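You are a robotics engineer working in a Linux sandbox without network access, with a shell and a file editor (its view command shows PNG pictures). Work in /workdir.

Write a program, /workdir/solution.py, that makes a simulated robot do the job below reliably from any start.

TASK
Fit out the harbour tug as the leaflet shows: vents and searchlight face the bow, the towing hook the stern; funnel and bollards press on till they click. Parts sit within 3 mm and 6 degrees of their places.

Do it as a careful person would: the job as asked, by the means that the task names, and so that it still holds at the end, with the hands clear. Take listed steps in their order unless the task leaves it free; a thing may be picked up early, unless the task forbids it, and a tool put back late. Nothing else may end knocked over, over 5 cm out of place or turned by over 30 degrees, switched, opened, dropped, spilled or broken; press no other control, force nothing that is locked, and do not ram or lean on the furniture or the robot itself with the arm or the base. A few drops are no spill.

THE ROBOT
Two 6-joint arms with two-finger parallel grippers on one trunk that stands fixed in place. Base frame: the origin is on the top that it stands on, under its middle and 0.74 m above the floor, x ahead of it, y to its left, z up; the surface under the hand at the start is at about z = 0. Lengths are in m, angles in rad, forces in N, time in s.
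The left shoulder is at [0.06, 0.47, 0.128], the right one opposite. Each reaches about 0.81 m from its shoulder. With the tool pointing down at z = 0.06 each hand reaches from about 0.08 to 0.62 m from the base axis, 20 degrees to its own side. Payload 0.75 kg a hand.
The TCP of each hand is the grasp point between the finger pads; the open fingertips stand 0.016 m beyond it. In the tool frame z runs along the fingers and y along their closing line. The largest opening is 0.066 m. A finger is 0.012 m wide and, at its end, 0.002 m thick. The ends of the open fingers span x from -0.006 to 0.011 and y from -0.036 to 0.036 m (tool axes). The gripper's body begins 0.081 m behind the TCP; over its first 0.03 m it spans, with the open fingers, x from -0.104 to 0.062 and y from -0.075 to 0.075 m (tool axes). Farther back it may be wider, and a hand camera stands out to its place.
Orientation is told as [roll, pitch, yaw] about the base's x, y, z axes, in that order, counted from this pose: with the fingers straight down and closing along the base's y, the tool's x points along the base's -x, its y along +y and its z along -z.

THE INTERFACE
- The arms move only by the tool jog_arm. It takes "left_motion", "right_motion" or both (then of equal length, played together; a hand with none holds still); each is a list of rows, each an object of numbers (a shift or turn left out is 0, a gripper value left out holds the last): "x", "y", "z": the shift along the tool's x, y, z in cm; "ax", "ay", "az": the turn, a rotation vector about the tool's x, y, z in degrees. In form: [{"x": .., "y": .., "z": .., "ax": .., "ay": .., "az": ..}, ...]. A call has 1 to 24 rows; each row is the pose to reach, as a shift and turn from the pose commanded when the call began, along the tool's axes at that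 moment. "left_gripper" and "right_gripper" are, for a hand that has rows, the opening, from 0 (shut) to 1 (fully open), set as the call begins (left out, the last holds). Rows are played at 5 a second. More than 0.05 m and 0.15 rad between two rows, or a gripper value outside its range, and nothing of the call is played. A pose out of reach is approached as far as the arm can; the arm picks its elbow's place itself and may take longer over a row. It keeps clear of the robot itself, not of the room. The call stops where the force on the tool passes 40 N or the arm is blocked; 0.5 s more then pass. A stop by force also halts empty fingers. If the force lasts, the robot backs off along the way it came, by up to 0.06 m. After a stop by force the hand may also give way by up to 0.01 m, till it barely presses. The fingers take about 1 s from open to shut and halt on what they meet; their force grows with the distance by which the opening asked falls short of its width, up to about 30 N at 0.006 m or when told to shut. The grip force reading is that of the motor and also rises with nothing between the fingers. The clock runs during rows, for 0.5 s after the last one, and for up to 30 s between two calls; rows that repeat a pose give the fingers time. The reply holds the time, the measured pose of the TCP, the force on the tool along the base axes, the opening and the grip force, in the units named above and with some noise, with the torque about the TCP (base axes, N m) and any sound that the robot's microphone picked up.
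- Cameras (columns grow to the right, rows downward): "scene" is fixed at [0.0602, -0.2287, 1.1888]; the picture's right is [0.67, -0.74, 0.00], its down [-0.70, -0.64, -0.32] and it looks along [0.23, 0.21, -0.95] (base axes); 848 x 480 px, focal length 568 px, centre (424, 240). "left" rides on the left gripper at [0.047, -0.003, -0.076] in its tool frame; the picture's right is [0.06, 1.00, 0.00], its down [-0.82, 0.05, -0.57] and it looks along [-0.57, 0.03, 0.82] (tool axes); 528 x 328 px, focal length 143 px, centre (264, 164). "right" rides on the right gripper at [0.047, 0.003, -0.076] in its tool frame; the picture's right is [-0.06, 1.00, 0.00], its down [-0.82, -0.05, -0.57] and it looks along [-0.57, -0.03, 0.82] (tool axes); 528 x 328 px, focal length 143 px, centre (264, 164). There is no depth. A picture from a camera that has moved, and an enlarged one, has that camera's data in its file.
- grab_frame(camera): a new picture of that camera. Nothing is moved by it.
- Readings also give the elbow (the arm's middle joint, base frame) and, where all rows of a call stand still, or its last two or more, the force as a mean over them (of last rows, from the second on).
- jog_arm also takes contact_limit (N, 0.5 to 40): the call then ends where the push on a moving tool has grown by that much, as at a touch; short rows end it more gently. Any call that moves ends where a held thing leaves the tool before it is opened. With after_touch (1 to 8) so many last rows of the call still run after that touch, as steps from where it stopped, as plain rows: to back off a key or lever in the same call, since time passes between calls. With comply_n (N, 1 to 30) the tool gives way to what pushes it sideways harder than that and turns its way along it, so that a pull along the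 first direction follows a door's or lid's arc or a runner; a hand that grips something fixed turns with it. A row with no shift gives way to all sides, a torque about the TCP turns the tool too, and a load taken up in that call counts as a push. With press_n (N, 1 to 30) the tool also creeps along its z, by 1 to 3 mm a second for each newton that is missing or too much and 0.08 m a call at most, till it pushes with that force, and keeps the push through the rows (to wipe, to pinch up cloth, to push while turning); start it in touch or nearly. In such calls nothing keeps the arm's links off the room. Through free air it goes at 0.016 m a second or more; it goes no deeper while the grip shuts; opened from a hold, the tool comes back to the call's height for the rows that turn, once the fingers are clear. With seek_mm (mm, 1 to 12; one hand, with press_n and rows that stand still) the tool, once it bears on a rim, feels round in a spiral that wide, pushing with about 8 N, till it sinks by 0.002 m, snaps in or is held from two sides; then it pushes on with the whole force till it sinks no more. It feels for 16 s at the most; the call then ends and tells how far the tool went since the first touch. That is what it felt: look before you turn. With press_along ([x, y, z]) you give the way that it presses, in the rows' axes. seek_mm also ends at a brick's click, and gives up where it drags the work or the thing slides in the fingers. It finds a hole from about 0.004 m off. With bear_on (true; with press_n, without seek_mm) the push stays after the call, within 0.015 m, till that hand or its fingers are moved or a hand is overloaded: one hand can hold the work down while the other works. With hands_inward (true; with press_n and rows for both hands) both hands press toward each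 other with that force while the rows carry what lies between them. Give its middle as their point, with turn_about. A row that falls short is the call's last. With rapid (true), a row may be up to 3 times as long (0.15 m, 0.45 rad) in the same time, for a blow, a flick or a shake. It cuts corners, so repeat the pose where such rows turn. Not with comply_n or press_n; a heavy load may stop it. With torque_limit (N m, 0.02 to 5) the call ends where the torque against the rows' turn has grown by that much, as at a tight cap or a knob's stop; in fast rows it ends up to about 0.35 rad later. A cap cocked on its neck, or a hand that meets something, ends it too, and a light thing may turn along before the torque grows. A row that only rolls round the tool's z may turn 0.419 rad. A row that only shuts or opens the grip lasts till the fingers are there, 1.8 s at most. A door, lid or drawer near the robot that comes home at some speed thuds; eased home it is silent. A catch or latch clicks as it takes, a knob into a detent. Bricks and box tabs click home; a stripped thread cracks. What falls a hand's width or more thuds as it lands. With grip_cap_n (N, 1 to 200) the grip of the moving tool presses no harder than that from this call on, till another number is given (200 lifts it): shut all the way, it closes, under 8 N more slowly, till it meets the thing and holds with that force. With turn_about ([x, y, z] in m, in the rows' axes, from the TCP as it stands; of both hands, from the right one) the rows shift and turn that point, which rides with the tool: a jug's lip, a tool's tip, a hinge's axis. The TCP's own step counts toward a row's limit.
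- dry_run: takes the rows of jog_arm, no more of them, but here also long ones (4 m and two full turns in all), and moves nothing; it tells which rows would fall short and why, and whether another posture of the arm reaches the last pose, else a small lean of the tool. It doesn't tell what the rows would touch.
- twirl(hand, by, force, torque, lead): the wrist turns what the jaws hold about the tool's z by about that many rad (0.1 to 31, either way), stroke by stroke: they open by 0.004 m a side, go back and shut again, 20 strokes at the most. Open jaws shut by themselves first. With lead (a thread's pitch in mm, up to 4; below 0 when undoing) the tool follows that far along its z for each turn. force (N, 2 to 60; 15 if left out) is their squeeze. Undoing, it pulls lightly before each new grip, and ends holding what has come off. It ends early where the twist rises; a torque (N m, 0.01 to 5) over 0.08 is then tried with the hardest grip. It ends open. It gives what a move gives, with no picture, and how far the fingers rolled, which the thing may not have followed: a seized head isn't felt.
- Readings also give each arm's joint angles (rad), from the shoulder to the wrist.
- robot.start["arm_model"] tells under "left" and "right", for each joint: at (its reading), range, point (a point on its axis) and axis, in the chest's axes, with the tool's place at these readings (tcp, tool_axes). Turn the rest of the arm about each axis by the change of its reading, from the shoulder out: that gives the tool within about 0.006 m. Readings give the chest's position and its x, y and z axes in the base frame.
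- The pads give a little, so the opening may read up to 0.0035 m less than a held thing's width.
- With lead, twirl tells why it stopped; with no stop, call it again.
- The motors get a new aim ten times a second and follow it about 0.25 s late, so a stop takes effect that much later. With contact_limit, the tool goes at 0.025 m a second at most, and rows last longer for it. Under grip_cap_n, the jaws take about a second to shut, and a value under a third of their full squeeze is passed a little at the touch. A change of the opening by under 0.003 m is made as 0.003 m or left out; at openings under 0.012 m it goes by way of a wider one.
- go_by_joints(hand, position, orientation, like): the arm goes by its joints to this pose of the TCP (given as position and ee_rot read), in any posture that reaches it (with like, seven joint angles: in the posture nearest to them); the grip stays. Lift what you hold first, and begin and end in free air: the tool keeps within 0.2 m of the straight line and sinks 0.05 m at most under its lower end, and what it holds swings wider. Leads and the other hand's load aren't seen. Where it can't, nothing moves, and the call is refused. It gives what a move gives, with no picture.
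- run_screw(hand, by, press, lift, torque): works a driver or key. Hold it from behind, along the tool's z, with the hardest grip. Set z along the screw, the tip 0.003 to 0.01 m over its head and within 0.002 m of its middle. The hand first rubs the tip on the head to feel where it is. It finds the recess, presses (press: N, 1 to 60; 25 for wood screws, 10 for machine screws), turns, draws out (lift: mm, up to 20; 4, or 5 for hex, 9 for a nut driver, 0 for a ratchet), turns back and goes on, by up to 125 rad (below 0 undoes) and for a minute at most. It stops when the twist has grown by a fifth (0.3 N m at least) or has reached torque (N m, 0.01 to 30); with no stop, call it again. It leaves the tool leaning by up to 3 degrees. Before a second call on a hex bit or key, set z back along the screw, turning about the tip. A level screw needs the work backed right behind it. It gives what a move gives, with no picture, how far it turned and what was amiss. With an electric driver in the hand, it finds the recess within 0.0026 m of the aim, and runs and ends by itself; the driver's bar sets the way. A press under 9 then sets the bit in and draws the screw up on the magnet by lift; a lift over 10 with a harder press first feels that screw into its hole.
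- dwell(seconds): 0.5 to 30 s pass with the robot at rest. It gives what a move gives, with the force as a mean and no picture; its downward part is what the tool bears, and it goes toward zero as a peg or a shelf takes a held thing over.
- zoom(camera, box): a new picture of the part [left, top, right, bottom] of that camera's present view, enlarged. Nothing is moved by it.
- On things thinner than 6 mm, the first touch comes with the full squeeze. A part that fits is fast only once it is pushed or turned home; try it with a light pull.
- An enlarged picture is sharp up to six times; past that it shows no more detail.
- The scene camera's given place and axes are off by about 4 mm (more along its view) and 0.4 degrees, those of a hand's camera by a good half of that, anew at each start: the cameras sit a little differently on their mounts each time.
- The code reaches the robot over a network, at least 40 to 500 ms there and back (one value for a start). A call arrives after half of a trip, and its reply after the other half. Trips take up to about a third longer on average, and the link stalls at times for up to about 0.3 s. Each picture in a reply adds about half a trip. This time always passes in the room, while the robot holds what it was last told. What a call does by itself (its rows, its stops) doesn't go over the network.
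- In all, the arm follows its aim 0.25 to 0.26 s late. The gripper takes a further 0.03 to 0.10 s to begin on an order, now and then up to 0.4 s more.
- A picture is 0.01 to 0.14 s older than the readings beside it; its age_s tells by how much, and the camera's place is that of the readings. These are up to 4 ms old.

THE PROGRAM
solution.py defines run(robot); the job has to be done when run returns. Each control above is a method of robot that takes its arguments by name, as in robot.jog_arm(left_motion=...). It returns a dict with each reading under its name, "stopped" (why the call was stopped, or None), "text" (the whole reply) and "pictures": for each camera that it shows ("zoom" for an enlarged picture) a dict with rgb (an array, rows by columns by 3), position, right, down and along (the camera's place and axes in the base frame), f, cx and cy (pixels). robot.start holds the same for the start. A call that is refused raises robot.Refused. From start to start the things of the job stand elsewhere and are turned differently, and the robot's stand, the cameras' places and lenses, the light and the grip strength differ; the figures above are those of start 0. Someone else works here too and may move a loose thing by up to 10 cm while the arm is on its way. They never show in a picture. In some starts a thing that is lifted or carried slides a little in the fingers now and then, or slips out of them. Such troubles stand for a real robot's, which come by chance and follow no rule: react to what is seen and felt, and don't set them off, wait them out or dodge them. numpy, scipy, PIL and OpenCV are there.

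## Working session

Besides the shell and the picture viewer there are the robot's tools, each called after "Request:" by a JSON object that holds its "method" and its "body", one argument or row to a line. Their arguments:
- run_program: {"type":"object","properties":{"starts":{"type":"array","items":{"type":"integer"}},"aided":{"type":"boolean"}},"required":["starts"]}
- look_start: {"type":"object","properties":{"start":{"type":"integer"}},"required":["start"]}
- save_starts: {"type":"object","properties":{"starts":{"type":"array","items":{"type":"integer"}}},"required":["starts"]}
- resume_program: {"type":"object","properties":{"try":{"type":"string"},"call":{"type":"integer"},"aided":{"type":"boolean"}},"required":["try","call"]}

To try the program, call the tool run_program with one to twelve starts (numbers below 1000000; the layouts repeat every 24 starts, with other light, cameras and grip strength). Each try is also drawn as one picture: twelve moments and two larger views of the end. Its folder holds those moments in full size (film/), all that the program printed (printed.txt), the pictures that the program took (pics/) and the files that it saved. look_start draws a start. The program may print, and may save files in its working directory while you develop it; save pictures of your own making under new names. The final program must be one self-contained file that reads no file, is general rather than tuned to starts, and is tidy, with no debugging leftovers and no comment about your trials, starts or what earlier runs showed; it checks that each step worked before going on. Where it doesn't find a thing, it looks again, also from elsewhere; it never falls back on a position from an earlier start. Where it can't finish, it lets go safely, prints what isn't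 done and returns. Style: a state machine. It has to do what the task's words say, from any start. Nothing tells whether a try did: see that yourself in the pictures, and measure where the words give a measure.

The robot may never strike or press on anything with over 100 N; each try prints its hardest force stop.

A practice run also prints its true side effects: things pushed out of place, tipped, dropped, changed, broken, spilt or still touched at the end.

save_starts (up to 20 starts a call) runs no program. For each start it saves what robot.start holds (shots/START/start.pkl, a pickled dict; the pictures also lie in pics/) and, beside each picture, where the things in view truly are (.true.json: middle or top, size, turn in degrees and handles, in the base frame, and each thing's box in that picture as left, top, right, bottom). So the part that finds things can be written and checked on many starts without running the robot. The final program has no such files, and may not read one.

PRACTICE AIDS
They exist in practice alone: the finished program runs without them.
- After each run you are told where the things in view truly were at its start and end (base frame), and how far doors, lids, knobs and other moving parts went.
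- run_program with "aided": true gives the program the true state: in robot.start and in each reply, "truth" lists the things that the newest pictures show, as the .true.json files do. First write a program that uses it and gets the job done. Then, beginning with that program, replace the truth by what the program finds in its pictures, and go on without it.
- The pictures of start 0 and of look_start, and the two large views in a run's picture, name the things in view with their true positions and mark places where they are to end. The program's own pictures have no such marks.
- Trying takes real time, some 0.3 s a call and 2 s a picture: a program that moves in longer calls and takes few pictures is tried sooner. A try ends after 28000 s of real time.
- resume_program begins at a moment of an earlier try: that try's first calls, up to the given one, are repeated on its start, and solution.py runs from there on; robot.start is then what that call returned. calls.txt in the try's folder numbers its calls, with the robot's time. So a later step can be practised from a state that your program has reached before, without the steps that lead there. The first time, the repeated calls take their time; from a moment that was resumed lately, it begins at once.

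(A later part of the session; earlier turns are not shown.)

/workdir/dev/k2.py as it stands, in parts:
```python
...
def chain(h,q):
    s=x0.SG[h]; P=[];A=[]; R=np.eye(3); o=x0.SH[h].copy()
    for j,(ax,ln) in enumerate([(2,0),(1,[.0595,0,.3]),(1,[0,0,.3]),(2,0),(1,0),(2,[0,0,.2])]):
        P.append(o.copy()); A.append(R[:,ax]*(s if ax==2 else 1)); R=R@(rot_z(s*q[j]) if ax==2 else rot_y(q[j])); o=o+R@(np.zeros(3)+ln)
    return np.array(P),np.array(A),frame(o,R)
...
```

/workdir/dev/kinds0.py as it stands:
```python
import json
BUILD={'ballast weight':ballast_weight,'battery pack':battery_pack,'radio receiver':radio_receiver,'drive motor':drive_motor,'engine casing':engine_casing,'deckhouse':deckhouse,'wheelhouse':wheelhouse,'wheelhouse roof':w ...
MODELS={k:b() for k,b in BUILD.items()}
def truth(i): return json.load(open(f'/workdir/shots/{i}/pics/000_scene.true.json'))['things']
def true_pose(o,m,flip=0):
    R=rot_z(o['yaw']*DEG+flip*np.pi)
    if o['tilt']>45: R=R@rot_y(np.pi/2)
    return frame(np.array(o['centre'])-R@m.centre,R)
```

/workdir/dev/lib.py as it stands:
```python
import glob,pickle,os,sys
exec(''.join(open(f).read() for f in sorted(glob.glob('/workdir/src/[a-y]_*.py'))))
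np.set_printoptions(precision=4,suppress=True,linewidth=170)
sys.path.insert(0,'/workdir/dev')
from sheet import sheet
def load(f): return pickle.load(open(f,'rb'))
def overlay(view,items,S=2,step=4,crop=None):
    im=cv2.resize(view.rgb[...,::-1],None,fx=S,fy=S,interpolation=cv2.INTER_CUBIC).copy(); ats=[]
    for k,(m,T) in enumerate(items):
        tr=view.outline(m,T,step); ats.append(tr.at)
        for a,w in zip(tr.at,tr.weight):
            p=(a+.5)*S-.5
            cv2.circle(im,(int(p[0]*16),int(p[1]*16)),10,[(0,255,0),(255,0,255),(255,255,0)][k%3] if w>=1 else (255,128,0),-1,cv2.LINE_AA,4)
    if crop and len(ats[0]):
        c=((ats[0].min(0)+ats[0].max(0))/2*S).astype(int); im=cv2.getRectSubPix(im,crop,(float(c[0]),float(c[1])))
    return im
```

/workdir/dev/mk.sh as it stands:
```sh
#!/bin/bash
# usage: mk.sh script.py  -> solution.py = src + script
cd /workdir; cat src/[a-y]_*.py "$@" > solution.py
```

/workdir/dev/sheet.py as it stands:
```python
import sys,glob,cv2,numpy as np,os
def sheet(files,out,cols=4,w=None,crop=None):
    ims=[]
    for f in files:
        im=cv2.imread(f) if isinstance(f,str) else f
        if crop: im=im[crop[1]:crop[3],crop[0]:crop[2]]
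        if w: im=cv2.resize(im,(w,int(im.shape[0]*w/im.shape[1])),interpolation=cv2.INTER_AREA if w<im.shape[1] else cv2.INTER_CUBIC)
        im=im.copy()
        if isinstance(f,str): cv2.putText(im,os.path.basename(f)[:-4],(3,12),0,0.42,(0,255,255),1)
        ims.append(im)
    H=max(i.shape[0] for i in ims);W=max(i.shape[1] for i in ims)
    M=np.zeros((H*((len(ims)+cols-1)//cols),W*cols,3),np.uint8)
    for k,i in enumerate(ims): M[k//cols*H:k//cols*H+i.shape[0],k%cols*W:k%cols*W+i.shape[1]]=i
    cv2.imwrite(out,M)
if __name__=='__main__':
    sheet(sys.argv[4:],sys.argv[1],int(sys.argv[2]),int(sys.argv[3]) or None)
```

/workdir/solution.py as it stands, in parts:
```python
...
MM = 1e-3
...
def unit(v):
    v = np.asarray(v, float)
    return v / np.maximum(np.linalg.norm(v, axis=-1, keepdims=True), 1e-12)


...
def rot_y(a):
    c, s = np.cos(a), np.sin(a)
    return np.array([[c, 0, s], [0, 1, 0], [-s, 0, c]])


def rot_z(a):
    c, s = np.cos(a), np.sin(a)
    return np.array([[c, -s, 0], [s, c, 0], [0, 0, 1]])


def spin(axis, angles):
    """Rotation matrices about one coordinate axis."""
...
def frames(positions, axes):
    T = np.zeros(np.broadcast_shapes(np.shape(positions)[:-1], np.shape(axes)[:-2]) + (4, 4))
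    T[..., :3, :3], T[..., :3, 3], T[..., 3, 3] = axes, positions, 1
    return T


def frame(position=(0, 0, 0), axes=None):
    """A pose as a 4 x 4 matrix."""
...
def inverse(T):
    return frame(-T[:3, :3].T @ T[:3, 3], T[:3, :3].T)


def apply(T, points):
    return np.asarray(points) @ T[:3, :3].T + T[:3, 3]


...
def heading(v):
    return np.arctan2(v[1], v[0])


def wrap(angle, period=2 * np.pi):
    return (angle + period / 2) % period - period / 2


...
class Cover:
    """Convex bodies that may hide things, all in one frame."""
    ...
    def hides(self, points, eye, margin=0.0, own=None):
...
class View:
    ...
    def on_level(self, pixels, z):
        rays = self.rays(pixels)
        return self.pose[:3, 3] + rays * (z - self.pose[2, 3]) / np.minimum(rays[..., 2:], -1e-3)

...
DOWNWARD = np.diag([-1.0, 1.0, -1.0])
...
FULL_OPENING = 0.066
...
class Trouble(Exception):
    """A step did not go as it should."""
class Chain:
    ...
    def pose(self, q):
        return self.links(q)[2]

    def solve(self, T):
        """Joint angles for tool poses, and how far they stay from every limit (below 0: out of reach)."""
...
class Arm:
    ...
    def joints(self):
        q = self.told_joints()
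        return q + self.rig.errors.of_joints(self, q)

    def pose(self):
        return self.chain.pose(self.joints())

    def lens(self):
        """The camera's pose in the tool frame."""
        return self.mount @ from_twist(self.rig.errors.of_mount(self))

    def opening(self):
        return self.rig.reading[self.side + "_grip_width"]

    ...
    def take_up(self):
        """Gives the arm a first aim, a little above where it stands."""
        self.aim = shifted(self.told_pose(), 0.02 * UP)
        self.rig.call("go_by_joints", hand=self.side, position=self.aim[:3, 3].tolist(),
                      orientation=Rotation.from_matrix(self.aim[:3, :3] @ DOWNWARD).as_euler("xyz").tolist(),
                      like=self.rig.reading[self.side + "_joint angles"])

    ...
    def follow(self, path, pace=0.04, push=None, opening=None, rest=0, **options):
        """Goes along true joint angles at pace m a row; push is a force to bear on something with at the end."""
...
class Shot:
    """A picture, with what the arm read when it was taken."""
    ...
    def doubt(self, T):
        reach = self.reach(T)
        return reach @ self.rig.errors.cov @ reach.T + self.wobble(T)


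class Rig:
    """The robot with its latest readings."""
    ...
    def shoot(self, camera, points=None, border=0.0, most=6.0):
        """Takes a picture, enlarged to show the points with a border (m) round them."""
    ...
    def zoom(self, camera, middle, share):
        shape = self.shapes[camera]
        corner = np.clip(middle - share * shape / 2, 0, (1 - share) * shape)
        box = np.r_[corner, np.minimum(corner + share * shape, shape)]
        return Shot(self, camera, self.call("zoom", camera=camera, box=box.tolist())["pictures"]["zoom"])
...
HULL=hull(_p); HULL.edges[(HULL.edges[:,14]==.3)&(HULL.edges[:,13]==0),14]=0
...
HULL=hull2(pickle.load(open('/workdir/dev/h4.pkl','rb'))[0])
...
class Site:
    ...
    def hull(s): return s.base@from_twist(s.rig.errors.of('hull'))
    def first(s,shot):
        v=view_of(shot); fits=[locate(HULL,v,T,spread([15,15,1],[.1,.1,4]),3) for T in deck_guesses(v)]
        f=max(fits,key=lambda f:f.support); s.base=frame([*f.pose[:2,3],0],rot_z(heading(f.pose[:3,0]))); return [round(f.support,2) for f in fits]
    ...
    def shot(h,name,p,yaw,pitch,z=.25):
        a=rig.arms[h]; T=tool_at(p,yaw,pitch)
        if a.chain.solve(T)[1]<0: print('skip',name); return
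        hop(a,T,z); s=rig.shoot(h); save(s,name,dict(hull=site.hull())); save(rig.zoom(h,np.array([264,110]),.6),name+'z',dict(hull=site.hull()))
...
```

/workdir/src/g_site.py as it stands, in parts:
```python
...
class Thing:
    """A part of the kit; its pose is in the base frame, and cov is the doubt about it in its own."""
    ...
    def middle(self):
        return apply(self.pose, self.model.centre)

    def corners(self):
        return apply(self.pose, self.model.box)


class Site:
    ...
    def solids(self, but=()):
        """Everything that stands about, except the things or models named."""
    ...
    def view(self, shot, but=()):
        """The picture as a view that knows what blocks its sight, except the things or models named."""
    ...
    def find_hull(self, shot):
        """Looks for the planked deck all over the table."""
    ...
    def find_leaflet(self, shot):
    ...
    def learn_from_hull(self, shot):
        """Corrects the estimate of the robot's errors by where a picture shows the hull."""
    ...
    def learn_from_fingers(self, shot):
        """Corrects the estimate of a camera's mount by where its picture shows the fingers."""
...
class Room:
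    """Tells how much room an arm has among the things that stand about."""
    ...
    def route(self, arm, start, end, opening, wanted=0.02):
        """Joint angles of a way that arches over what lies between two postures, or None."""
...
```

View /workdir/t1.png

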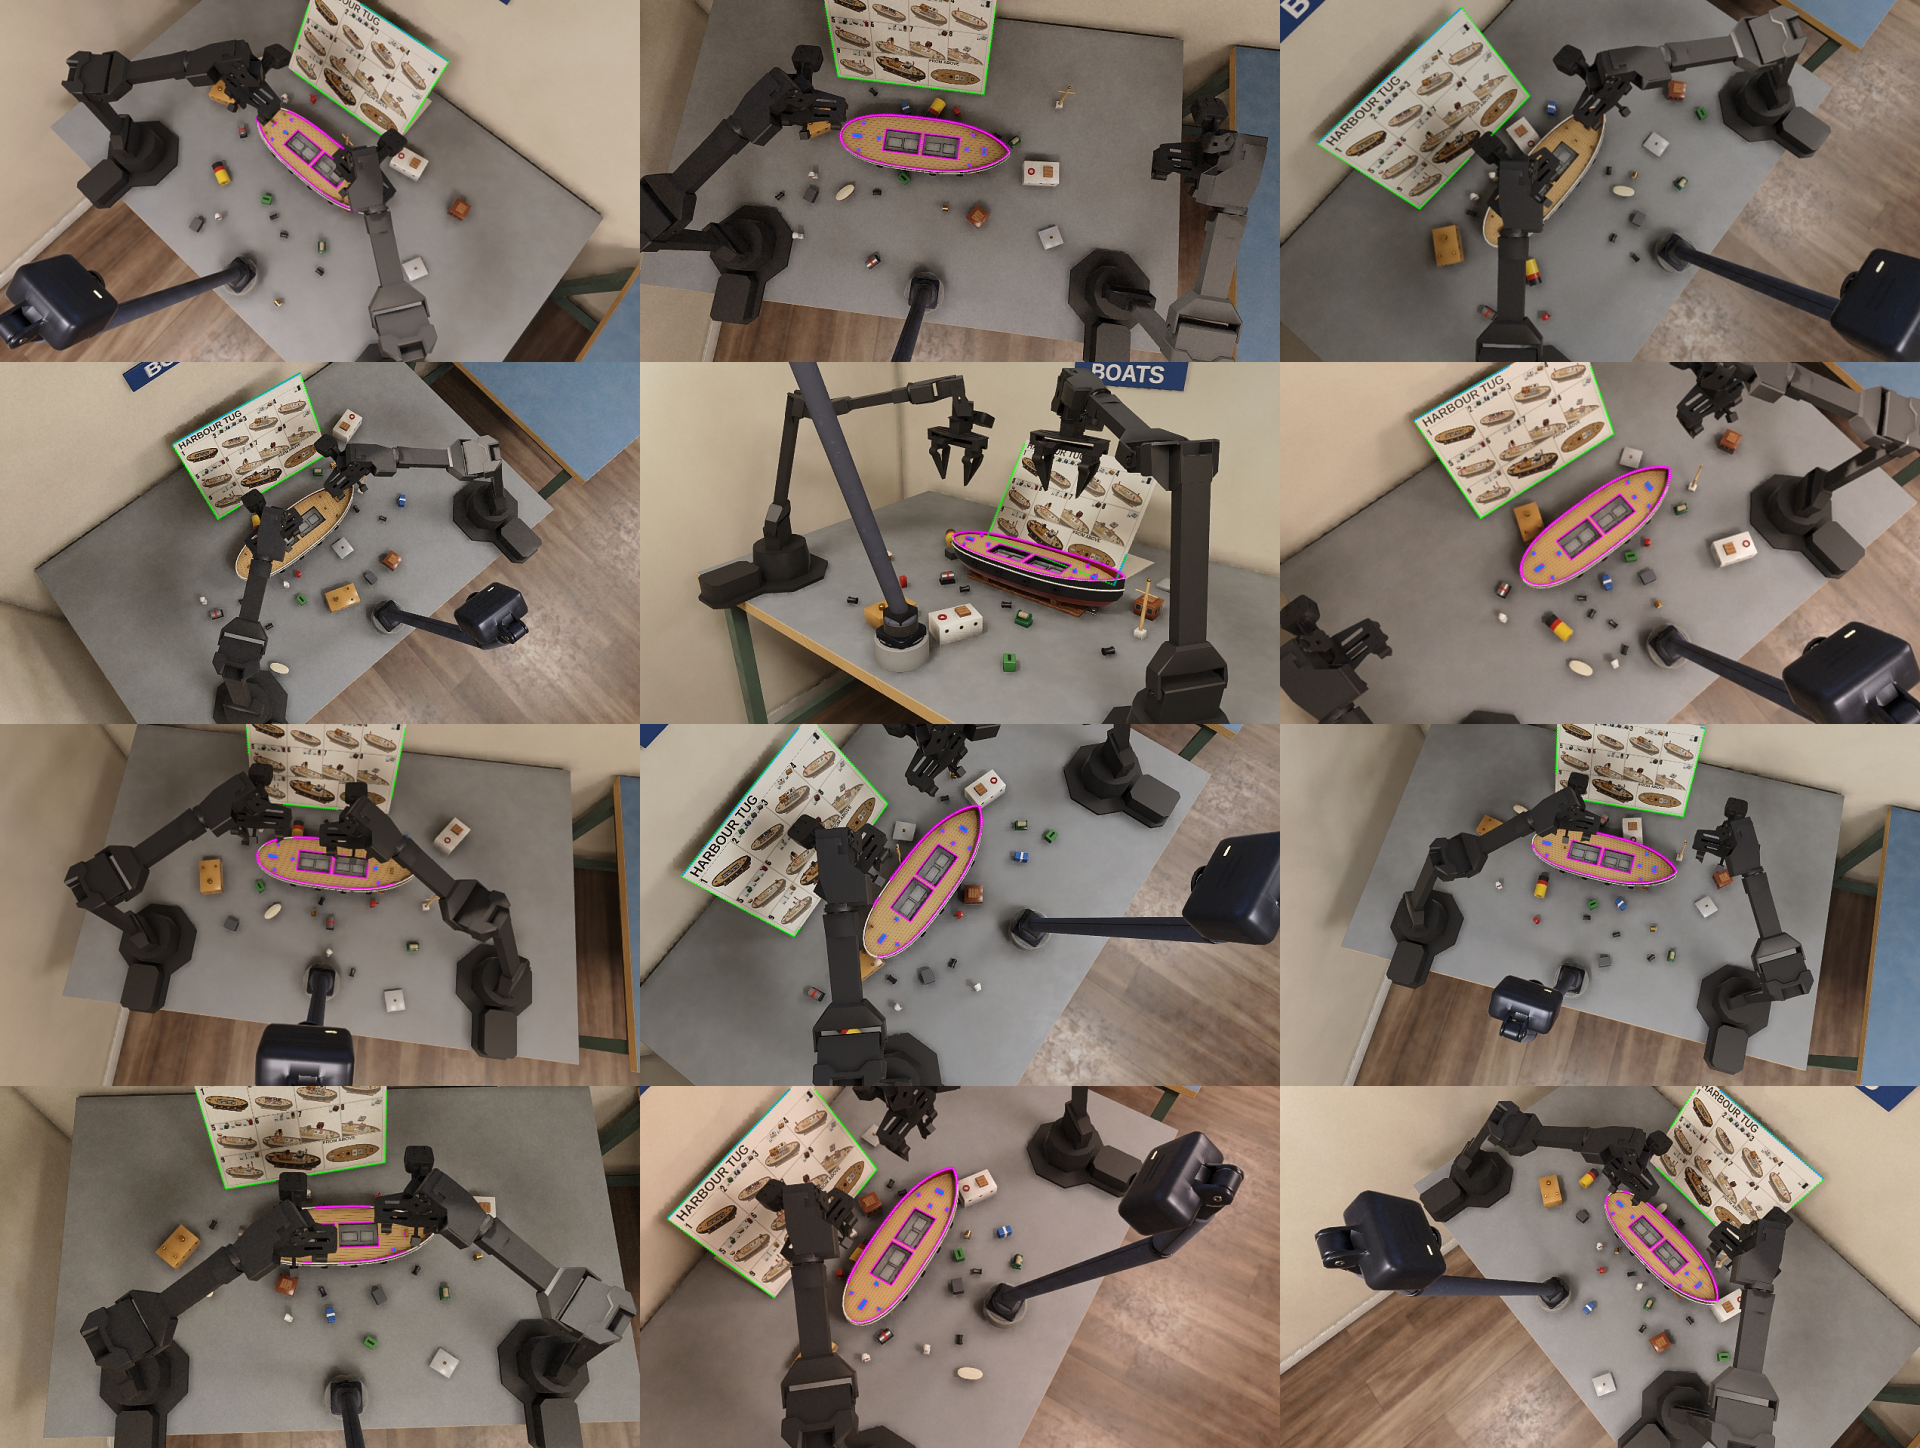

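```bash
cd /workdir; cat > src/h_moves.py <<'E'

# ---------------------------------------------------------------- getting about and looking

SIGHT = unit([-0.2, 0.0, 1.0])
CLEAR_OF_FINGERS = (np.array([264, 93]), 0.57)


def tool_at(position, yaw, pitch=0.0):
    return frame(position, rot_z(yaw) @ rot_y(pitch) @ DOWNWARD)


def parked(arm):
    return arm.chain.solve(tool_at([0.25, np.sign(arm.chain.base[1, 3]) * 0.5, 0.35], 0))[0]


def effort(start, ends):
    """Roughly the seconds that the way from one posture to others takes."""
    return (np.abs(ends - start) * [2.5, 2.5, 2.0, 1.4, 1.4, 1.4]).max(-1)


def travel(site, arm, posture, opening=None):
    """Takes an arm through free air to a posture, with the other arm out of its way."""
    for other in site.rig.arms.values():
        if other is not arm and not np.array_equal(posture, parked(arm)):
            park(site, other)
    path = Room(site.solids()).route(arm, arm.joints(), posture, max(opening or 0, arm.opening()))
    if path is None:
        raise Trouble("there is no free way")
    stopped = arm.follow(path, opening=opening)
    if stopped:
        raise Trouble(stopped)


def park(site, arm):
    if np.abs(arm.joints() - parked(arm)).max() > 0.2:
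        travel(site, arm, parked(arm))


def viewpoints(site, arm, eye, target, spins=np.arange(12) * np.pi / 6):
    """The postures that hold the camera at the eye with the target in view, the nearest first."""
    def basis(sight):
        across = unit(np.cross(sight, [1, 0.01, 0]))
        return np.c_[np.cross(across, sight), across, sight]
    axes = basis(unit(target - eye)) @ spin(2, spins) @ basis(SIGHT).T
    postures, slack = arm.chain.solve(frames(eye - axes @ arm.lens()[:3, 3], axes))
    postures = postures[slack > 0.02]
    if len(postures):
        postures = postures[Room(site.solids()).along(arm, postures, FULL_OPENING, 0.02) > 0.015]
    return postures[np.argsort(effort(arm.joints(), postures))]


def calibrate(site, arm):
    """Looks at the hull in several postures, which shows how the arm's readings are off."""
    site.learn_from_fingers(site.rig.zoom(arm.side, np.array([264, 160]), 0.45))
    end = np.sign(apply(inverse(site.hull()), arm.chain.base[:3, 3])[0])
    for along, twist, pitch, distance in ((0.15, 0, 0, 0.22), (0.1, 2.2, 0.3, 0.19), (0.05, 0.6, -0.3, 0.21),
                                          (0.12, -1.8, 0.2, 0.18)):
        target = apply(site.hull(), [end * along, 0, DECK * MM])
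        tool = tool_at(target, heading(target - arm.chain.base[:3, 3]) + end * twist, pitch)
        posture, slack = arm.chain.solve(tool @ frame(-arm.lens()[:3, 3] - distance * SIGHT))
        if slack > 0:
            travel(site, arm, posture)
            site.learn_from_hull(site.rig.zoom(arm.side, *CLEAR_OF_FINGERS))
E
cat > dev/common.py <<'E'
import pickle,os,time
exec(open('/workdir/dev/kinds0.py').read())
_init=Shot.__init__
def _i(s,rig,camera,picture): _init(s,rig,camera,picture); s.picture=picture
Shot.__init__=_i
def save(site,shot,name,**extra):
    os.makedirs('d',exist_ok=True); rig=site.rig
    d=dict(shot.picture,cam=shot.camera,est=shot.pose(),tool=shot.tool() if shot.arm else None,opening=shot.opening if shot.arm else None,hull=site.hull() if site.hull_start is not None else None,leaflet=site.leaflet,
      arms=[(a.side,p) for a,p in shot.postures.items()],doubt0=shot.doubt(np.eye(4)),**extra)
    pickle.dump(d,open(f'd/{name}.pkl','wb'))
def begin(robot):
    np.set_printoptions(precision=1,suppress=True,linewidth=170)
    rig=Rig(robot); site=Site(rig)
    for a in rig.arms.values(): a.take_up()
    for a in rig.arms.values(): park(site,a)
    sh=rig.shoot('scene'); assert site.find_hull(sh); site.find_leaflet(sh)
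    site.learn_from_hull(rig.shoot('scene',apply(site.hull(),HULL.box),.03))
    for a in rig.arms.values(): calibrate(site,a); park(site,a)
    return rig,site
E
cat > dev/rC.py <<'E'
class K:
    def __init__(s,m): s.model=m
def run(robot):
    rig,site=begin(robot); st=int(os.getcwd().split('start')[-1]); th=[o for o in truth(st%24) if o['name'] in MODELS]
    sh=rig.shoot('scene'); save(site,sh,'scene')
    for i,x in enumerate((.1,.42)):
        for j,y in enumerate((-.36,-.12,.12,.36)):
            save(site,rig.shoot('scene',np.array([[x+a*.17,y+b*.13,z] for a in (1,-1) for b in (1,-1) for z in (0,.04)])),f'tile{i}{j}')
    if st==5:
        for p in ((1412,950),(1427,973),(1459,988),(1477,1026)): th.append(dict(name='deck bollard',centre=site.view(sh).on_level((np.array(p)-[960,596])*848/960,.0075),yaw=0,tilt=90))
    site.things=[Thing(K(MODELS[o['name']]),true_pose(o,MODELS[o['name']]),None) for o in th]
    cov=Cover(site.solids())
    for h,a in rig.arms.items():
        mine=[k for k,o in enumerate(th) if (o['centre'][1]>0)==(h=='left')]
        for k in sorted(mine,key=lambda k:heading(np.array(th[k]['centre'])-a.chain.base[:3,3])):
            t=site.things[k]; n=0; D=.125+.6*t.model.size.max(); cov=Cover(site.solids([t])); used=[]
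            for lean,az in [(0.1,0)]+[(l,z+k) for l in (.95,.7,.45) for z in np.array([0,2,4,1,3,5])*np.pi/3]:
                if n>=4: break
                if lean>.2 and any(abs(wrap(az-u))<1.2 for u in used): continue
                eye=t.middle()+D*np.array([np.sin(lean)*np.cos(az),np.sin(lean)*np.sin(az),np.cos(lean)])
                if cov.hides(t.corners(),eye).mean()>.2: continue
                Q=viewpoints(site,a,eye,t.middle())
                if not len(Q): continue
                try: travel(site,a,Q[0])
                except Trouble as e: print(k,e); continue
                save(site,rig.shoot(h,t.corners(),.012),f'p{k:02d}_{n}',thing=th[k]); n+=1
                if lean>.2: used.append(az)
        park(site,a)
    print('done',rig.reading['time'])
E
dev/mk.sh dev/common.py dev/rC.py; python3 -c "
import time;t=time.time();exec(open('solution.py').read());print(time.time()-t,len(HAND_POINTS))"; rm -rf runs/00[2-9]*/film runs/010*/film; df -h . | tail -1
```

```text
0.302537202835083 2144
/dev/vda        252G  2.1G   80G   3% /
```

Request:
{"method": "run_program", "body": {
  "starts": [5,2,4,10]
}}

```text
start 5: the program ran to its end; ended at 425 s after 201 calls; force stops 0; side effects: none; picture: runs/012_start5/film.png
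truly, at the start (base frame, m): ballast weight middle [0.157, -0.073, 0.011], turned -103.0 degrees; drive motor middle [0.35, 0.221, 0.014], turned 114.0 degrees; battery pack middle [0.208, 0.014, 0.013], turned -19.0 degrees; radio receiver middle [0.223, -0.073, 0.011], turned 62.0 degrees; engine casing middle [0.445, 0.07, 0.023], turned -19.0 degrees; cowl vent middle [0.293, 0.262, 0.021], turned -63.0 degrees; cowl vent middle [0.046, 0.12, 0.021], turned -10.0 degrees; deckhouse middle [0.078, -0.279, 0.025], turned 69.0 degrees; wheelhouse middle [0.303, -0.481, 0.02], turned 23.0 degrees; wheelhouse roof middle [0.434, -0.249, 0.01], turned 34.0 degrees; tug searchlight middle [0.091, -0.047, 0.013], turned 166.0 degrees; mast middle [0.268, -0.317, 0.065], turned -152.0 degrees; anchor winch middle [0.241, -0.254, 0.015], turned -22.0 degrees; towing post middle [0.221, -0.125, 0.014], turned -34.0 degrees; lifeboat middle [0.088, 0.187, 0.013], turned -151.0 degrees; funnel middle [0.193, 0.171, 0.016], turned 10.0 degrees
truly, at the end (base frame, m): ballast weight middle [0.157, -0.073, 0.011], turned -103.0 degrees; drive motor middle [0.35, 0.221, 0.014], turned 114.0 degrees; battery pack middle [0.208, 0.014, 0.013], turned -19.0 degrees; radio receiver middle [0.223, -0.073, 0.011], turned 62.0 degrees; engine casing middle [0.445, 0.07, 0.023], turned -19.0 degrees; cowl vent middle [0.293, 0.262, 0.021], turned -63.0 degrees; cowl vent middle [0.046, 0.12, 0.021], turned -10.0 degrees; deckhouse middle [0.078, -0.279, 0.025], turned 69.0 degrees; wheelhouse middle [0.303, -0.481, 0.02], turned 23.0 degrees; wheelhouse roof middle [0.434, -0.249, 0.01], turned 34.0 degrees; tug searchlight middle [0.091, -0.047, 0.013], turned 166.0 degrees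; mast middle [0.268, -0.317, 0.065], turned -152.0 degrees; anchor winch middle [0.241, -0.254, 0.015], turned -22.0 degrees; towing post middle [0.221, -0.125, 0.014], turned -34.0 degrees; lifeboat middle [0.088, 0.187, 0.013], turned -151.0 degrees; funnel middle [0.193, 0.171, 0.016], turned 10.0 degrees
done 424.8

start 2: the program ran to its end; ended at 282 s after 168 calls; force stops 1, the hardest at 49 N; side effects: none; picture: runs/012_start2/film.png
truly, at the start (base frame, m): ballast weight middle [0.125, -0.012, 0.011], turned 100.0 degrees; drive motor middle [0.274, 0.407, 0.014], turned 7.0 degrees; battery pack middle [0.496, -0.105, 0.013], turned 117.0 degrees; radio receiver middle [0.167, -0.349, 0.011], turned 153.0 degrees; engine casing middle [0.463, 0.346, 0.023], turned -39.0 degrees; cowl vent middle [0.491, 0.14, 0.021], turned -39.0 degrees; cowl vent middle [0.495, 0.21, 0.021], turned 157.0 degrees; deckhouse middle [0.493, 0.005, 0.025], turned -13.0 degrees; wheelhouse middle [0.259, -0.357, 0.02], turned -151.0 degrees; wheelhouse roof middle [0.211, -0.203, 0.01], turned 91.0 degrees; tug searchlight middle [0.203, -0.097, 0.013], turned 109.0 degrees; mast middle [0.448, -0.222, 0.065], turned -137.0 degrees; anchor winch middle [0.094, -0.159, 0.015], turned -4.0 degrees; towing post middle [0.154, 0.321, 0.014], turned 54.0 degrees; lifeboat middle [0.2, -0.045, 0.013], turned -150.0 degrees; funnel middle [0.252, 0.264, 0.016], turned 148.0 degrees
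truly, at the end (base frame, m): ballast weight middle [0.125, -0.012, 0.011], turned 100.0 degrees; drive motor middle [0.274, 0.407, 0.014], turned 7.0 degrees; battery pack middle [0.496, -0.105, 0.013], turned 117.0 degrees; radio receiver middle [0.167, -0.349, 0.011], turned 153.0 degrees; engine casing middle [0.463, 0.346, 0.023], turned -39.0 degrees; cowl vent middle [0.491, 0.14, 0.021], turned -39.0 degrees; cowl vent middle [0.495, 0.21, 0.021], turned 157.0 degrees; deckhouse middle [0.493, 0.005, 0.025], turned -13.0 degrees; wheelhouse middle [0.28, -0.358, 0.02], turned -141.0 degrees; wheelhouse roof middle [0.211, -0.203, 0.01], turned 91.0 degrees; tug searchlight middle [0.203, -0.097, 0.013], turned 109.0 degrees; mast middle [0.448, -0.222, 0.065], turned -137.0 degrees; anchor winch middle [0.094, -0.159, 0.015], turned -4.0 degrees; towing post middle [0.154, 0.321, 0.014], turned 54.0 degrees; lifeboat middle [0.2, -0.045, 0.013], turned -150.0 degrees; funnel middle [0.252, 0.264, 0.016], turned 148.0 degrees
10 stopped in row 12 (right hand): the force on the tool passed its limit at 49 N (the readings are from after the stop); the commanded pose is now the measured one
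done 282.3

start 4: the program ran to its end; ended at 332 s after 179 calls; force stops 0; side effects: none; picture: runs/012_start4/film.png
truly, at the start (base frame, m): ballast weight middle [0.394, 0.202, 0.011], turned 71.0 degrees; drive motor middle [0.277, 0.121, 0.014], turned -36.0 degrees; battery pack middle [0.467, -0.208, 0.013], turned 88.0 degrees; radio receiver middle [0.094, -0.175, 0.011], turned -145.0 degrees; engine casing middle [0.073, 0.104, 0.023], turned 171.0 degrees; cowl vent middle [0.445, 0.191, 0.021], turned 67.0 degrees; deckhouse middle [0.121, -0.029, 0.025], turned -27.0 degrees; wheelhouse middle [0.435, -0.307, 0.02], turned -98.0 degrees; wheelhouse roof middle [0.582, -0.312, 0.01], turned 170.0 degrees; tug searchlight middle [0.421, -0.412, 0.013], turned -96.0 degrees; mast middle [0.336, -0.325, 0.065], turned 173.0 degrees; anchor winch middle [0.235, -0.12, 0.015], turned -180.0 degrees; towing post middle [0.193, 0.183, 0.014], turned 68.0 degrees; lifeboat middle [0.272, 0.333, 0.013], turned 82.0 degrees; funnel middle [0.467, 0.263, 0.016], turned 43.0 degrees; deck bollard middle [0.07, 0.224, 0.008], turned 112.0 degrees
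truly, at the end (base frame, m): ballast weight middle [0.394, 0.202, 0.011], turned 71.0 degrees; drive motor middle [0.277, 0.121, 0.014], turned -36.0 degrees; radio receiver middle [0.094, -0.175, 0.011], turned -145.0 degrees; engine casing middle [0.073, 0.104, 0.023], turned 171.0 degrees; cowl vent middle [0.445, 0.191, 0.021], turned 67.0 degrees; deckhouse middle [0.121, -0.029, 0.025], turned -27.0 degrees; wheelhouse middle [0.435, -0.307, 0.02], turned -98.0 degrees; wheelhouse roof middle [0.582, -0.312, 0.01], turned 170.0 degrees; tug searchlight middle [0.421, -0.412, 0.013], turned -96.0 degrees; mast middle [0.336, -0.325, 0.065], turned 173.0 degrees; anchor winch middle [0.235, -0.12, 0.015], turned -180.0 degrees; towing post middle [0.193, 0.183, 0.014], turned 68.0 degrees; lifeboat middle [0.272, 0.333, 0.013], turned 82.0 degrees; funnel middle [0.467, 0.263, 0.016], turned 43.0 degrees; deck bollard middle [0.07, 0.224, 0.008], turned 112.0 degrees; deck bollard middle [0.267, 0.059, 0.008], turned -36.0 degrees
done 331.6

start 10: the program ran to its end; ended at 356 s after 159 calls; force stops 0; side effects: none; picture: runs/012_start10/film.png
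truly, at the start (base frame, m): ballast weight middle [0.122, 0.011, 0.011], turned 130.0 degrees; drive motor middle [0.206, 0.201, 0.014], turned -110.0 degrees; battery pack middle [0.093, -0.172, 0.013], turned 50.0 degrees; radio receiver middle [0.16, -0.061, 0.011], turned -42.0 degrees; engine casing middle [0.313, 0.321, 0.023], turned -89.0 degrees; cowl vent middle [0.105, 0.18, 0.021], turned -71.0 degrees; cowl vent middle [0.213, 0.265, 0.021], turned 139.0 degrees; deckhouse middle [0.214, -0.239, 0.025], turned -124.0 degrees; wheelhouse middle [0.421, -0.064, 0.02], turned 150.0 degrees; wheelhouse roof middle [0.536, -0.248, 0.01], turned 172.0 degrees; tug searchlight middle [0.168, -0.118, 0.013], turned 102.0 degrees; mast middle [0.42, 0.024, 0.065], turned -14.0 degrees; anchor winch middle [0.026, -0.119, 0.015], turned -161.0 degrees; towing post middle [0.377, 0.132, 0.014], turned -53.0 degrees; lifeboat middle [-0.007, 0.177, 0.013], turned -156.0 degrees; funnel middle [0.367, 0.056, 0.016], turned -90.0 degrees
truly, at the end (base frame, m): ballast weight middle [0.138, 0.066, 0.011], turned 130.0 degrees; drive motor middle [0.206, 0.201, 0.014], turned -110.0 degrees; battery pack middle [0.093, -0.172, 0.013], turned 50.0 degrees; radio receiver middle [0.16, -0.061, 0.011], turned -42.0 degrees; engine casing middle [0.313, 0.321, 0.023], turned -89.0 degrees; cowl vent middle [0.105, 0.18, 0.021], turned -71.0 degrees; cowl vent middle [0.213, 0.265, 0.021], turned 139.0 degrees; deckhouse middle [0.214, -0.239, 0.025], turned -124.0 degrees; wheelhouse middle [0.421, -0.064, 0.02], turned 150.0 degrees; wheelhouse roof middle [0.536, -0.248, 0.01], turned 172.0 degrees; tug searchlight middle [0.168, -0.118, 0.013], turned 102.0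 degrees; mast middle [0.42, 0.024, 0.065], turned -14.0 degrees; anchor winch middle [0.026, -0.119, 0.015], turned -161.0 degrees; towing post middle [0.377, 0.132, 0.014], turned -53.0 degrees; lifeboat middle [-0.007, 0.177, 0.013], turned -156.0 degrees; funnel middle [0.367, 0.056, 0.016], turned -90.0 degrees
done 356.1
```

```bash
cd /workdir; grep -n -i "stop" runs/012_start2/calls.txt | head; head -3 runs/012_start2/calls.txt | cut -c1-300; ls runs/012_start2; ls -tr runs/012_start2/d | tail -32 | tr '\n' ' '
```

```text
1 0.9 s go_by_joints
2 1.8 s go_by_joints
3 4.6 s jog_arm
calls.txt
d
film
film.png
pics
printed.txt
solution.py
p08_2.pkl p08_3.pkl p11_0.pkl p11_1.pkl p11_2.pkl p02_0.pkl p02_1.pkl p02_2.pkl p03_0.pkl p03_1.pkl p03_2.pkl p03_3.pkl p09_0.pkl p09_1.pkl p09_2.pkl p09_3.pkl p10_0.pkl p10_1.pkl p10_2.pkl p10_3.pkl p14_0.pkl p14_1.pkl p14_2.pkl p14_3.pkl p00_0.pkl p00_1.pkl p00_2.pkl p00_3.pkl p12_0.pkl p12_1.pkl p12_2.pkl p12_3.pkl 
```

```bash
cd /workdir; cat > dev/s1.py <<'E'
from lib import *
class Fake:
    def __init__(s,st): s.start=st
rig=Rig(Fake(load('shots/2/start.pkl'))); a=rig.arms['right']
print(a.chain.limits.T)
for n in ('p09_3','p10_0','p10_1','p10_2','p10_3','p14_0'):
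    d=load(f'runs/012_start2/d/{n}.pkl'); q,s=a.chain.solve(d['tool']); print(n,q.round(2),s.round(2),d['tool'][:3,3].round(3),d['tool'][:3,2].round(2),round(os.path.getmtime(f'runs/012_start2/d/{n}.pkl')%1000,1))
E
python3 dev/s1.py; tail -48 runs/012_start2/calls.txt | tr '\n' ';'
```

```text
[[-2.9543 -1.7151  0.1349 -2.9543 -1.7326 -2.9543]
 [ 2.9543  1.1217  3.0067  2.9543  2.0991  2.9543]]
p09_3 [ 1.41 -0.62  2.62 -0.25  1.37  0.84] 0.2 [ 0.124 -0.375  0.092] [ 0.21 -0.25 -0.95] 568.6
p10_0 [ 1.38 -0.54  2.6  -0.24  1.34  0.95] 0.24 [ 0.127 -0.367  0.087] [ 0.18 -0.28 -0.94] 570.8
p10_1 [ 1.34 -0.61  2.6  -0.29  1.37  0.8 ] 0.21 [ 0.139 -0.374  0.099] [ 0.22 -0.25 -0.94] 572.1
p10_2 [ 1.34 -0.62  2.6  -0.29  1.37  0.8 ] 0.21 [ 0.14  -0.376  0.099] [ 0.23 -0.25 -0.94] 573.3
p10_3 [ 1.07  0.34  1.64  0.28  1.28 -1.21] 0.78 [ 0.212 -0.084  0.08 ] [-0.28  0.04 -0.96] 577.8
p14_0 [ 1.35  0.45  1.39 -0.1   1.38 -1.27] 0.67 [ 0.181 -0.028  0.093] [ 0.08 -0.1  -0.99] 579.5
121 212.6 s zoom;122 214.0 s jog_arm;123 214.8 s jog_arm;124 214.9 s zoom;125 216.1 s jog_arm;126 216.1 s zoom;127 217.0 s jog_arm;128 217.1 s zoom;129 218.0 s jog_arm;130 218.8 s jog_arm;131 218.9 s zoom;132 220.1 s jog_arm;133 220.9 s jog_arm;134 221.0 s zoom;135 221.9 s jog_arm;136 222.0 s zoom;137 222.9 s jog_arm;138 222.9 s zoom;139 225.9 s jog_arm;140 228.7 s jog_arm;141 228.9 s zoom;142 230.6 s jog_arm;143 230.7 s zoom;144 235.2 s jog_arm;145 235.2 s zoom;146 238.9 s jog_arm;147 239.0 s zoom;148 242.5 s jog_arm;149 242.6 s zoom;150 245.7 s jog_arm;151 245.8 s zoom;152 250.5 s jog_arm;153 253.3 s jog_arm;154 253.3 s zoom;155 258.9 s jog_arm;156 259.7 s jog_arm;157 259.8 s zoom;158 264.1 s jog_arm;159 264.1 s zoom;160 266.0 s jog_arm;161 266.1 s zoom;162 269.5 s jog_arm;163 269.6 s zoom;164 273.7 s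 jog_arm;165 273.8 s zoom;166 278.5 s jog_arm;167 278.6 s zoom;168 282.3 s jog_arm;
```

```bash
cd /workdir; sed -i "s/('p09_3','p10_0','p10_1','p10_2','p10_3','p14_0')/('p02_2','p03_0','p03_1','p03_2','p03_3','p09_0','p09_1','p09_2')/" dev/s1.py; python3 dev/s1.py; tail -72 runs/012_start2/calls.txt | head -26| tr '\n' ';'
```

```text
[[-2.9543 -1.7151  0.1349 -2.9543 -1.7326 -2.9543]
 [ 2.9543  1.1217  3.0067  2.9543  2.0991  2.9543]]
p02_2 [ 0.77  0.72  0.99 -0.22  1.3   0.79] 0.41 [ 0.495 -0.104  0.082] [ 0.25 -0.05 -0.97] 551.8
p03_0 [ 0.82 -0.2   2.37  0.03  1.22 -0.27] 0.5 [ 0.189 -0.322  0.07 ] [-0.19 -0.17 -0.97] 554.7
p03_1 [ 1.88 -0.15  2.6  -0.64  1.32  1.68] 0.37 [ 0.134 -0.325  0.065] [ 0.69 -0.25 -0.68] 557.2
p03_2 [ 1.23 -0.74  2.63 -0.23  1.3   0.43] 0.14 [ 0.141 -0.373  0.1  ] [ 0.19 -0.11 -0.98] 560.1
p03_3 [ 1.13 -0.72  2.63 -0.18  1.28  0.27] 0.15 [ 0.142 -0.374  0.096] [ 0.13 -0.11 -0.98] 561.7
p09_0 [ 1.38 -0.52  2.58 -0.24  1.31  0.98] 0.26 [ 0.128 -0.356  0.088] [ 0.18 -0.25 -0.95] 563.9
p09_1 [ 1.46 -0.61  2.62 -0.27  1.38  0.97] 0.2 [ 0.124 -0.375  0.092] [ 0.23 -0.26 -0.94] 565.1
p09_2 [ 1.46 -0.61  2.62 -0.27  1.38  0.96] 0.2 [ 0.123 -0.375  0.092] [ 0.23 -0.26 -0.94] 566.4
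97 174.7 s jog_arm;98 174.8 s zoom;99 177.5 s jog_arm;100 177.6 s zoom;101 180.0 s jog_arm;102 180.1 s zoom;103 185.0 s jog_arm;104 185.1 s zoom;105 188.8 s jog_arm;106 188.9 s zoom;107 193.6 s jog_arm;108 196.0 s jog_arm;109 196.1 s zoom;110 200.6 s jog_arm;111 200.7 s zoom;112 204.3 s jog_arm;113 204.4 s zoom;114 207.2 s jog_arm;115 207.3 s zoom;116 210.0 s jog_arm;117 210.8 s jog_arm;118 210.8 s zoom;119 211.7 s jog_arm;120 212.5 s jog_arm;121 212.6 s zoom;122 214.0 s jog_arm;
```

```bash
cd /workdir; cat > dev/rD.py <<'E'
def run(robot):
    np.set_printoptions(precision=2,suppress=True,linewidth=170)
    rig=Rig(robot); site=Site(rig); a=rig.arms['right']; a.take_up(); park(site,a)
    print(sorted(k for k in rig.reading))
    for q in ([0,-.6,2.3,0,1.2,0],[0,-.9,2.5,0,1.2,0],[0,-1.,2.7,0,1.,0],[0,-1.,2.9,0,.6,0],[0,-.6,2.3,0,1.4,0],[0,-.7,2.5,0,1.4,0],[0,-.7,2.5,0,1.7,0],[0,-.5,2.,0,1.4,0],[0,-1.2,2.2,0,1.9,0],[0,-1.5,2.2,0,1.5,0]):
        q=np.array(q); r=a.follow(np.linspace(a.joints(),q,5)[1:]); t=rig.reading['text']
        print(q,a.joints(),a.pose()[:3,3],r,'|',[l for l in t.split('\n') if not l.startswith(('left_','right_','time','chest'))])
        if np.abs(q-a.joints()).max()>.05: a.take_up()
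E
dev/mk.sh dev/common.py dev/rD.py
```

```text
(no output)
```

Request:
{"method": "run_program", "body": {
  "starts": [6]
}}

```text
start 6: the program ran to its end; ended at 23 s after 14 calls; force stops 0; side effects: none; picture: runs/013_start6/film.png
truly, at the start (base frame, m): ballast weight middle [0.128, 0.272, 0.011], turned 76.0 degrees; drive motor middle [0.168, -0.005, 0.014], turned 3.0 degrees; battery pack middle [0.443, -0.191, 0.013], turned 131.0 degrees; radio receiver middle [0.249, 0.21, 0.011], turned -141.0 degrees; engine casing middle [0.259, 0.353, 0.023], turned -167.0 degrees; cowl vent middle [0.429, 0.235, 0.021], turned -15.0 degrees; cowl vent middle [0.082, -0.01, 0.021], turned -39.0 degrees; deckhouse middle [0.47, -0.329, 0.025], turned -35.0 degrees; wheelhouse middle [0.436, -0.081, 0.02], turned -172.0 degrees; wheelhouse roof middle [-0.022, -0.203, 0.01], turned -76.0 degrees; tug searchlight middle [0.19, 0.045, 0.013], turned 6.0 degrees; mast middle [0.249, -0.269, 0.065], turned 14.0 degrees; anchor winch middle [0.13, -0.242, 0.015], turned -169.0 degrees; towing post middle [0.238, -0.124, 0.014], turned 102.0 degrees; lifeboat middle [0.179, 0.16, 0.013], turned 139.0 degrees; funnel middle [0.431, 0.125, 0.016], turned 2.0 degrees
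truly, at the end (base frame, m): ballast weight middle [0.128, 0.272, 0.011], turned 76.0 degrees; drive motor middle [0.168, -0.005, 0.014], turned 3.0 degrees; battery pack middle [0.443, -0.191, 0.013], turned 131.0 degrees; radio receiver middle [0.249, 0.21, 0.011], turned -141.0 degrees; engine casing middle [0.259, 0.353, 0.023], turned -167.0 degrees; cowl vent middle [0.429, 0.235, 0.021], turned -15.0 degrees; cowl vent middle [0.082, -0.01, 0.021], turned -39.0 degrees; deckhouse middle [0.47, -0.329, 0.025], turned -35.0 degrees; wheelhouse middle [0.436, -0.081, 0.02], turned -172.0 degrees; wheelhouse roof middle [-0.022, -0.203, 0.01], turned -76.0 degrees; tug searchlight middle [0.19, 0.045, 0.013], turned 6.0 degrees; mast middle [0.249, -0.269, 0.065], turned 14.0 degrees; anchor winch middle [0.13, -0.242, 0.015], turned -169.0 degrees; towing post middle [0.238, -0.124, 0.014], turned 102.0 degrees; lifeboat middle [0.179, 0.16, 0.013], turned 139.0 degrees; funnel middle [0.431, 0.125, 0.016], turned 2.0 degrees
['arm_model', 'chest axes', 'chest position', 'left_ee_rot', 'left_elbow', 'left_finger_force', 'left_force', 'left_grip_width', 'left_joint angles', 'left_position', 'left_wrist_torque', 'pictures', "right joints allow a turn about the tool's z of", 'right_ee_rot', 'right_elbow', 'right_finger_force', 'right_force', 'right_grip_width', 'right_joint angles', 'right_position', 'right_wrist_torque', 'stopped', 'text', 'time']
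[ 0.  -0.6  2.3  0.   1.2  0. ] [-0.01 -0.6   2.3   0.    1.21 -0.01] [ 0.28 -0.47  0.18] None | ["right joints allow a turn about the tool's z of: [2.967, -2.967]"]
[ 0.  -0.9  2.5  0.   1.2  0. ] [ 0.01 -0.9   2.5  -0.01  1.19  0.01] [ 0.23 -0.47  0.16] None | ["right joints allow a turn about the tool's z of: [2.967, -2.967]"]
[ 0.  -1.   2.7  0.   1.   0. ] [ 0.  -1.   2.7 -0.   1.   0. ] [ 0.22 -0.47  0.12] None | ["right joints allow a turn about the tool's z of: [2.967, -2.967]"]
[ 0.  -1.   2.9  0.   0.6  0. ] [ 0.   -1.    2.91 -0.01  0.6   0.01] [ 0.24 -0.47  0.08] None | ["right joints allow a turn about the tool's z of: [0.524, -0.698]"]
[ 0.  -0.6  2.3  0.   1.4  0. ] [-0.   -0.6   2.31  0.01  1.4  -0.  ] [ 0.24 -0.47  0.17] None | ["right joints allow a turn about the tool's z of: [2.967, -2.967]"]
[ 0.  -0.7  2.5  0.   1.4  0. ] [ 0.01 -0.69  2.5   0.    1.4   0.01] [ 0.19 -0.47  0.13] None | ["right joints allow a turn about the tool's z of: [2.967, -2.967]"]
[ 0.  -0.7  2.5  0.   1.7  0. ] [-0.  -0.7  2.5 -0.   1.7 -0. ] [ 0.13 -0.47  0.14] None | ["right joints allow a turn about the tool's z of: [2.967, -2.967]"]
[ 0.  -0.5  2.   0.   1.4  0. ] [-0.   -0.5   2.    0.01  1.4  -0.  ] [ 0.32 -0.47  0.25] None | ["right joints allow a turn about the tool's z of: [2.967, -2.967]"]
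[ 0.  -1.2  2.2  0.   1.9  0. ] [ 3.12 -1.17  2.2  -0.    2.34  3.12] [ 0.1  -0.47  0.26] None | ["right joints allow a turn about the tool's z of: [3.142, -3.316]"]
[ 0.  -1.5  2.2  0.   1.5  0. ] [-3.03 -1.14  2.14  0.17  2.14 -2.93] [ 0.06 -0.5   0.27] None | ['right hand out of reach, approached as far as the arm can: row 3 (row 3: joint 5 at its end (1 is at the shoulder); short by 0.017 m and 0.087 rad)', "right joints allow a turn about the tool's z of: [4.363, -3.142]"]
```

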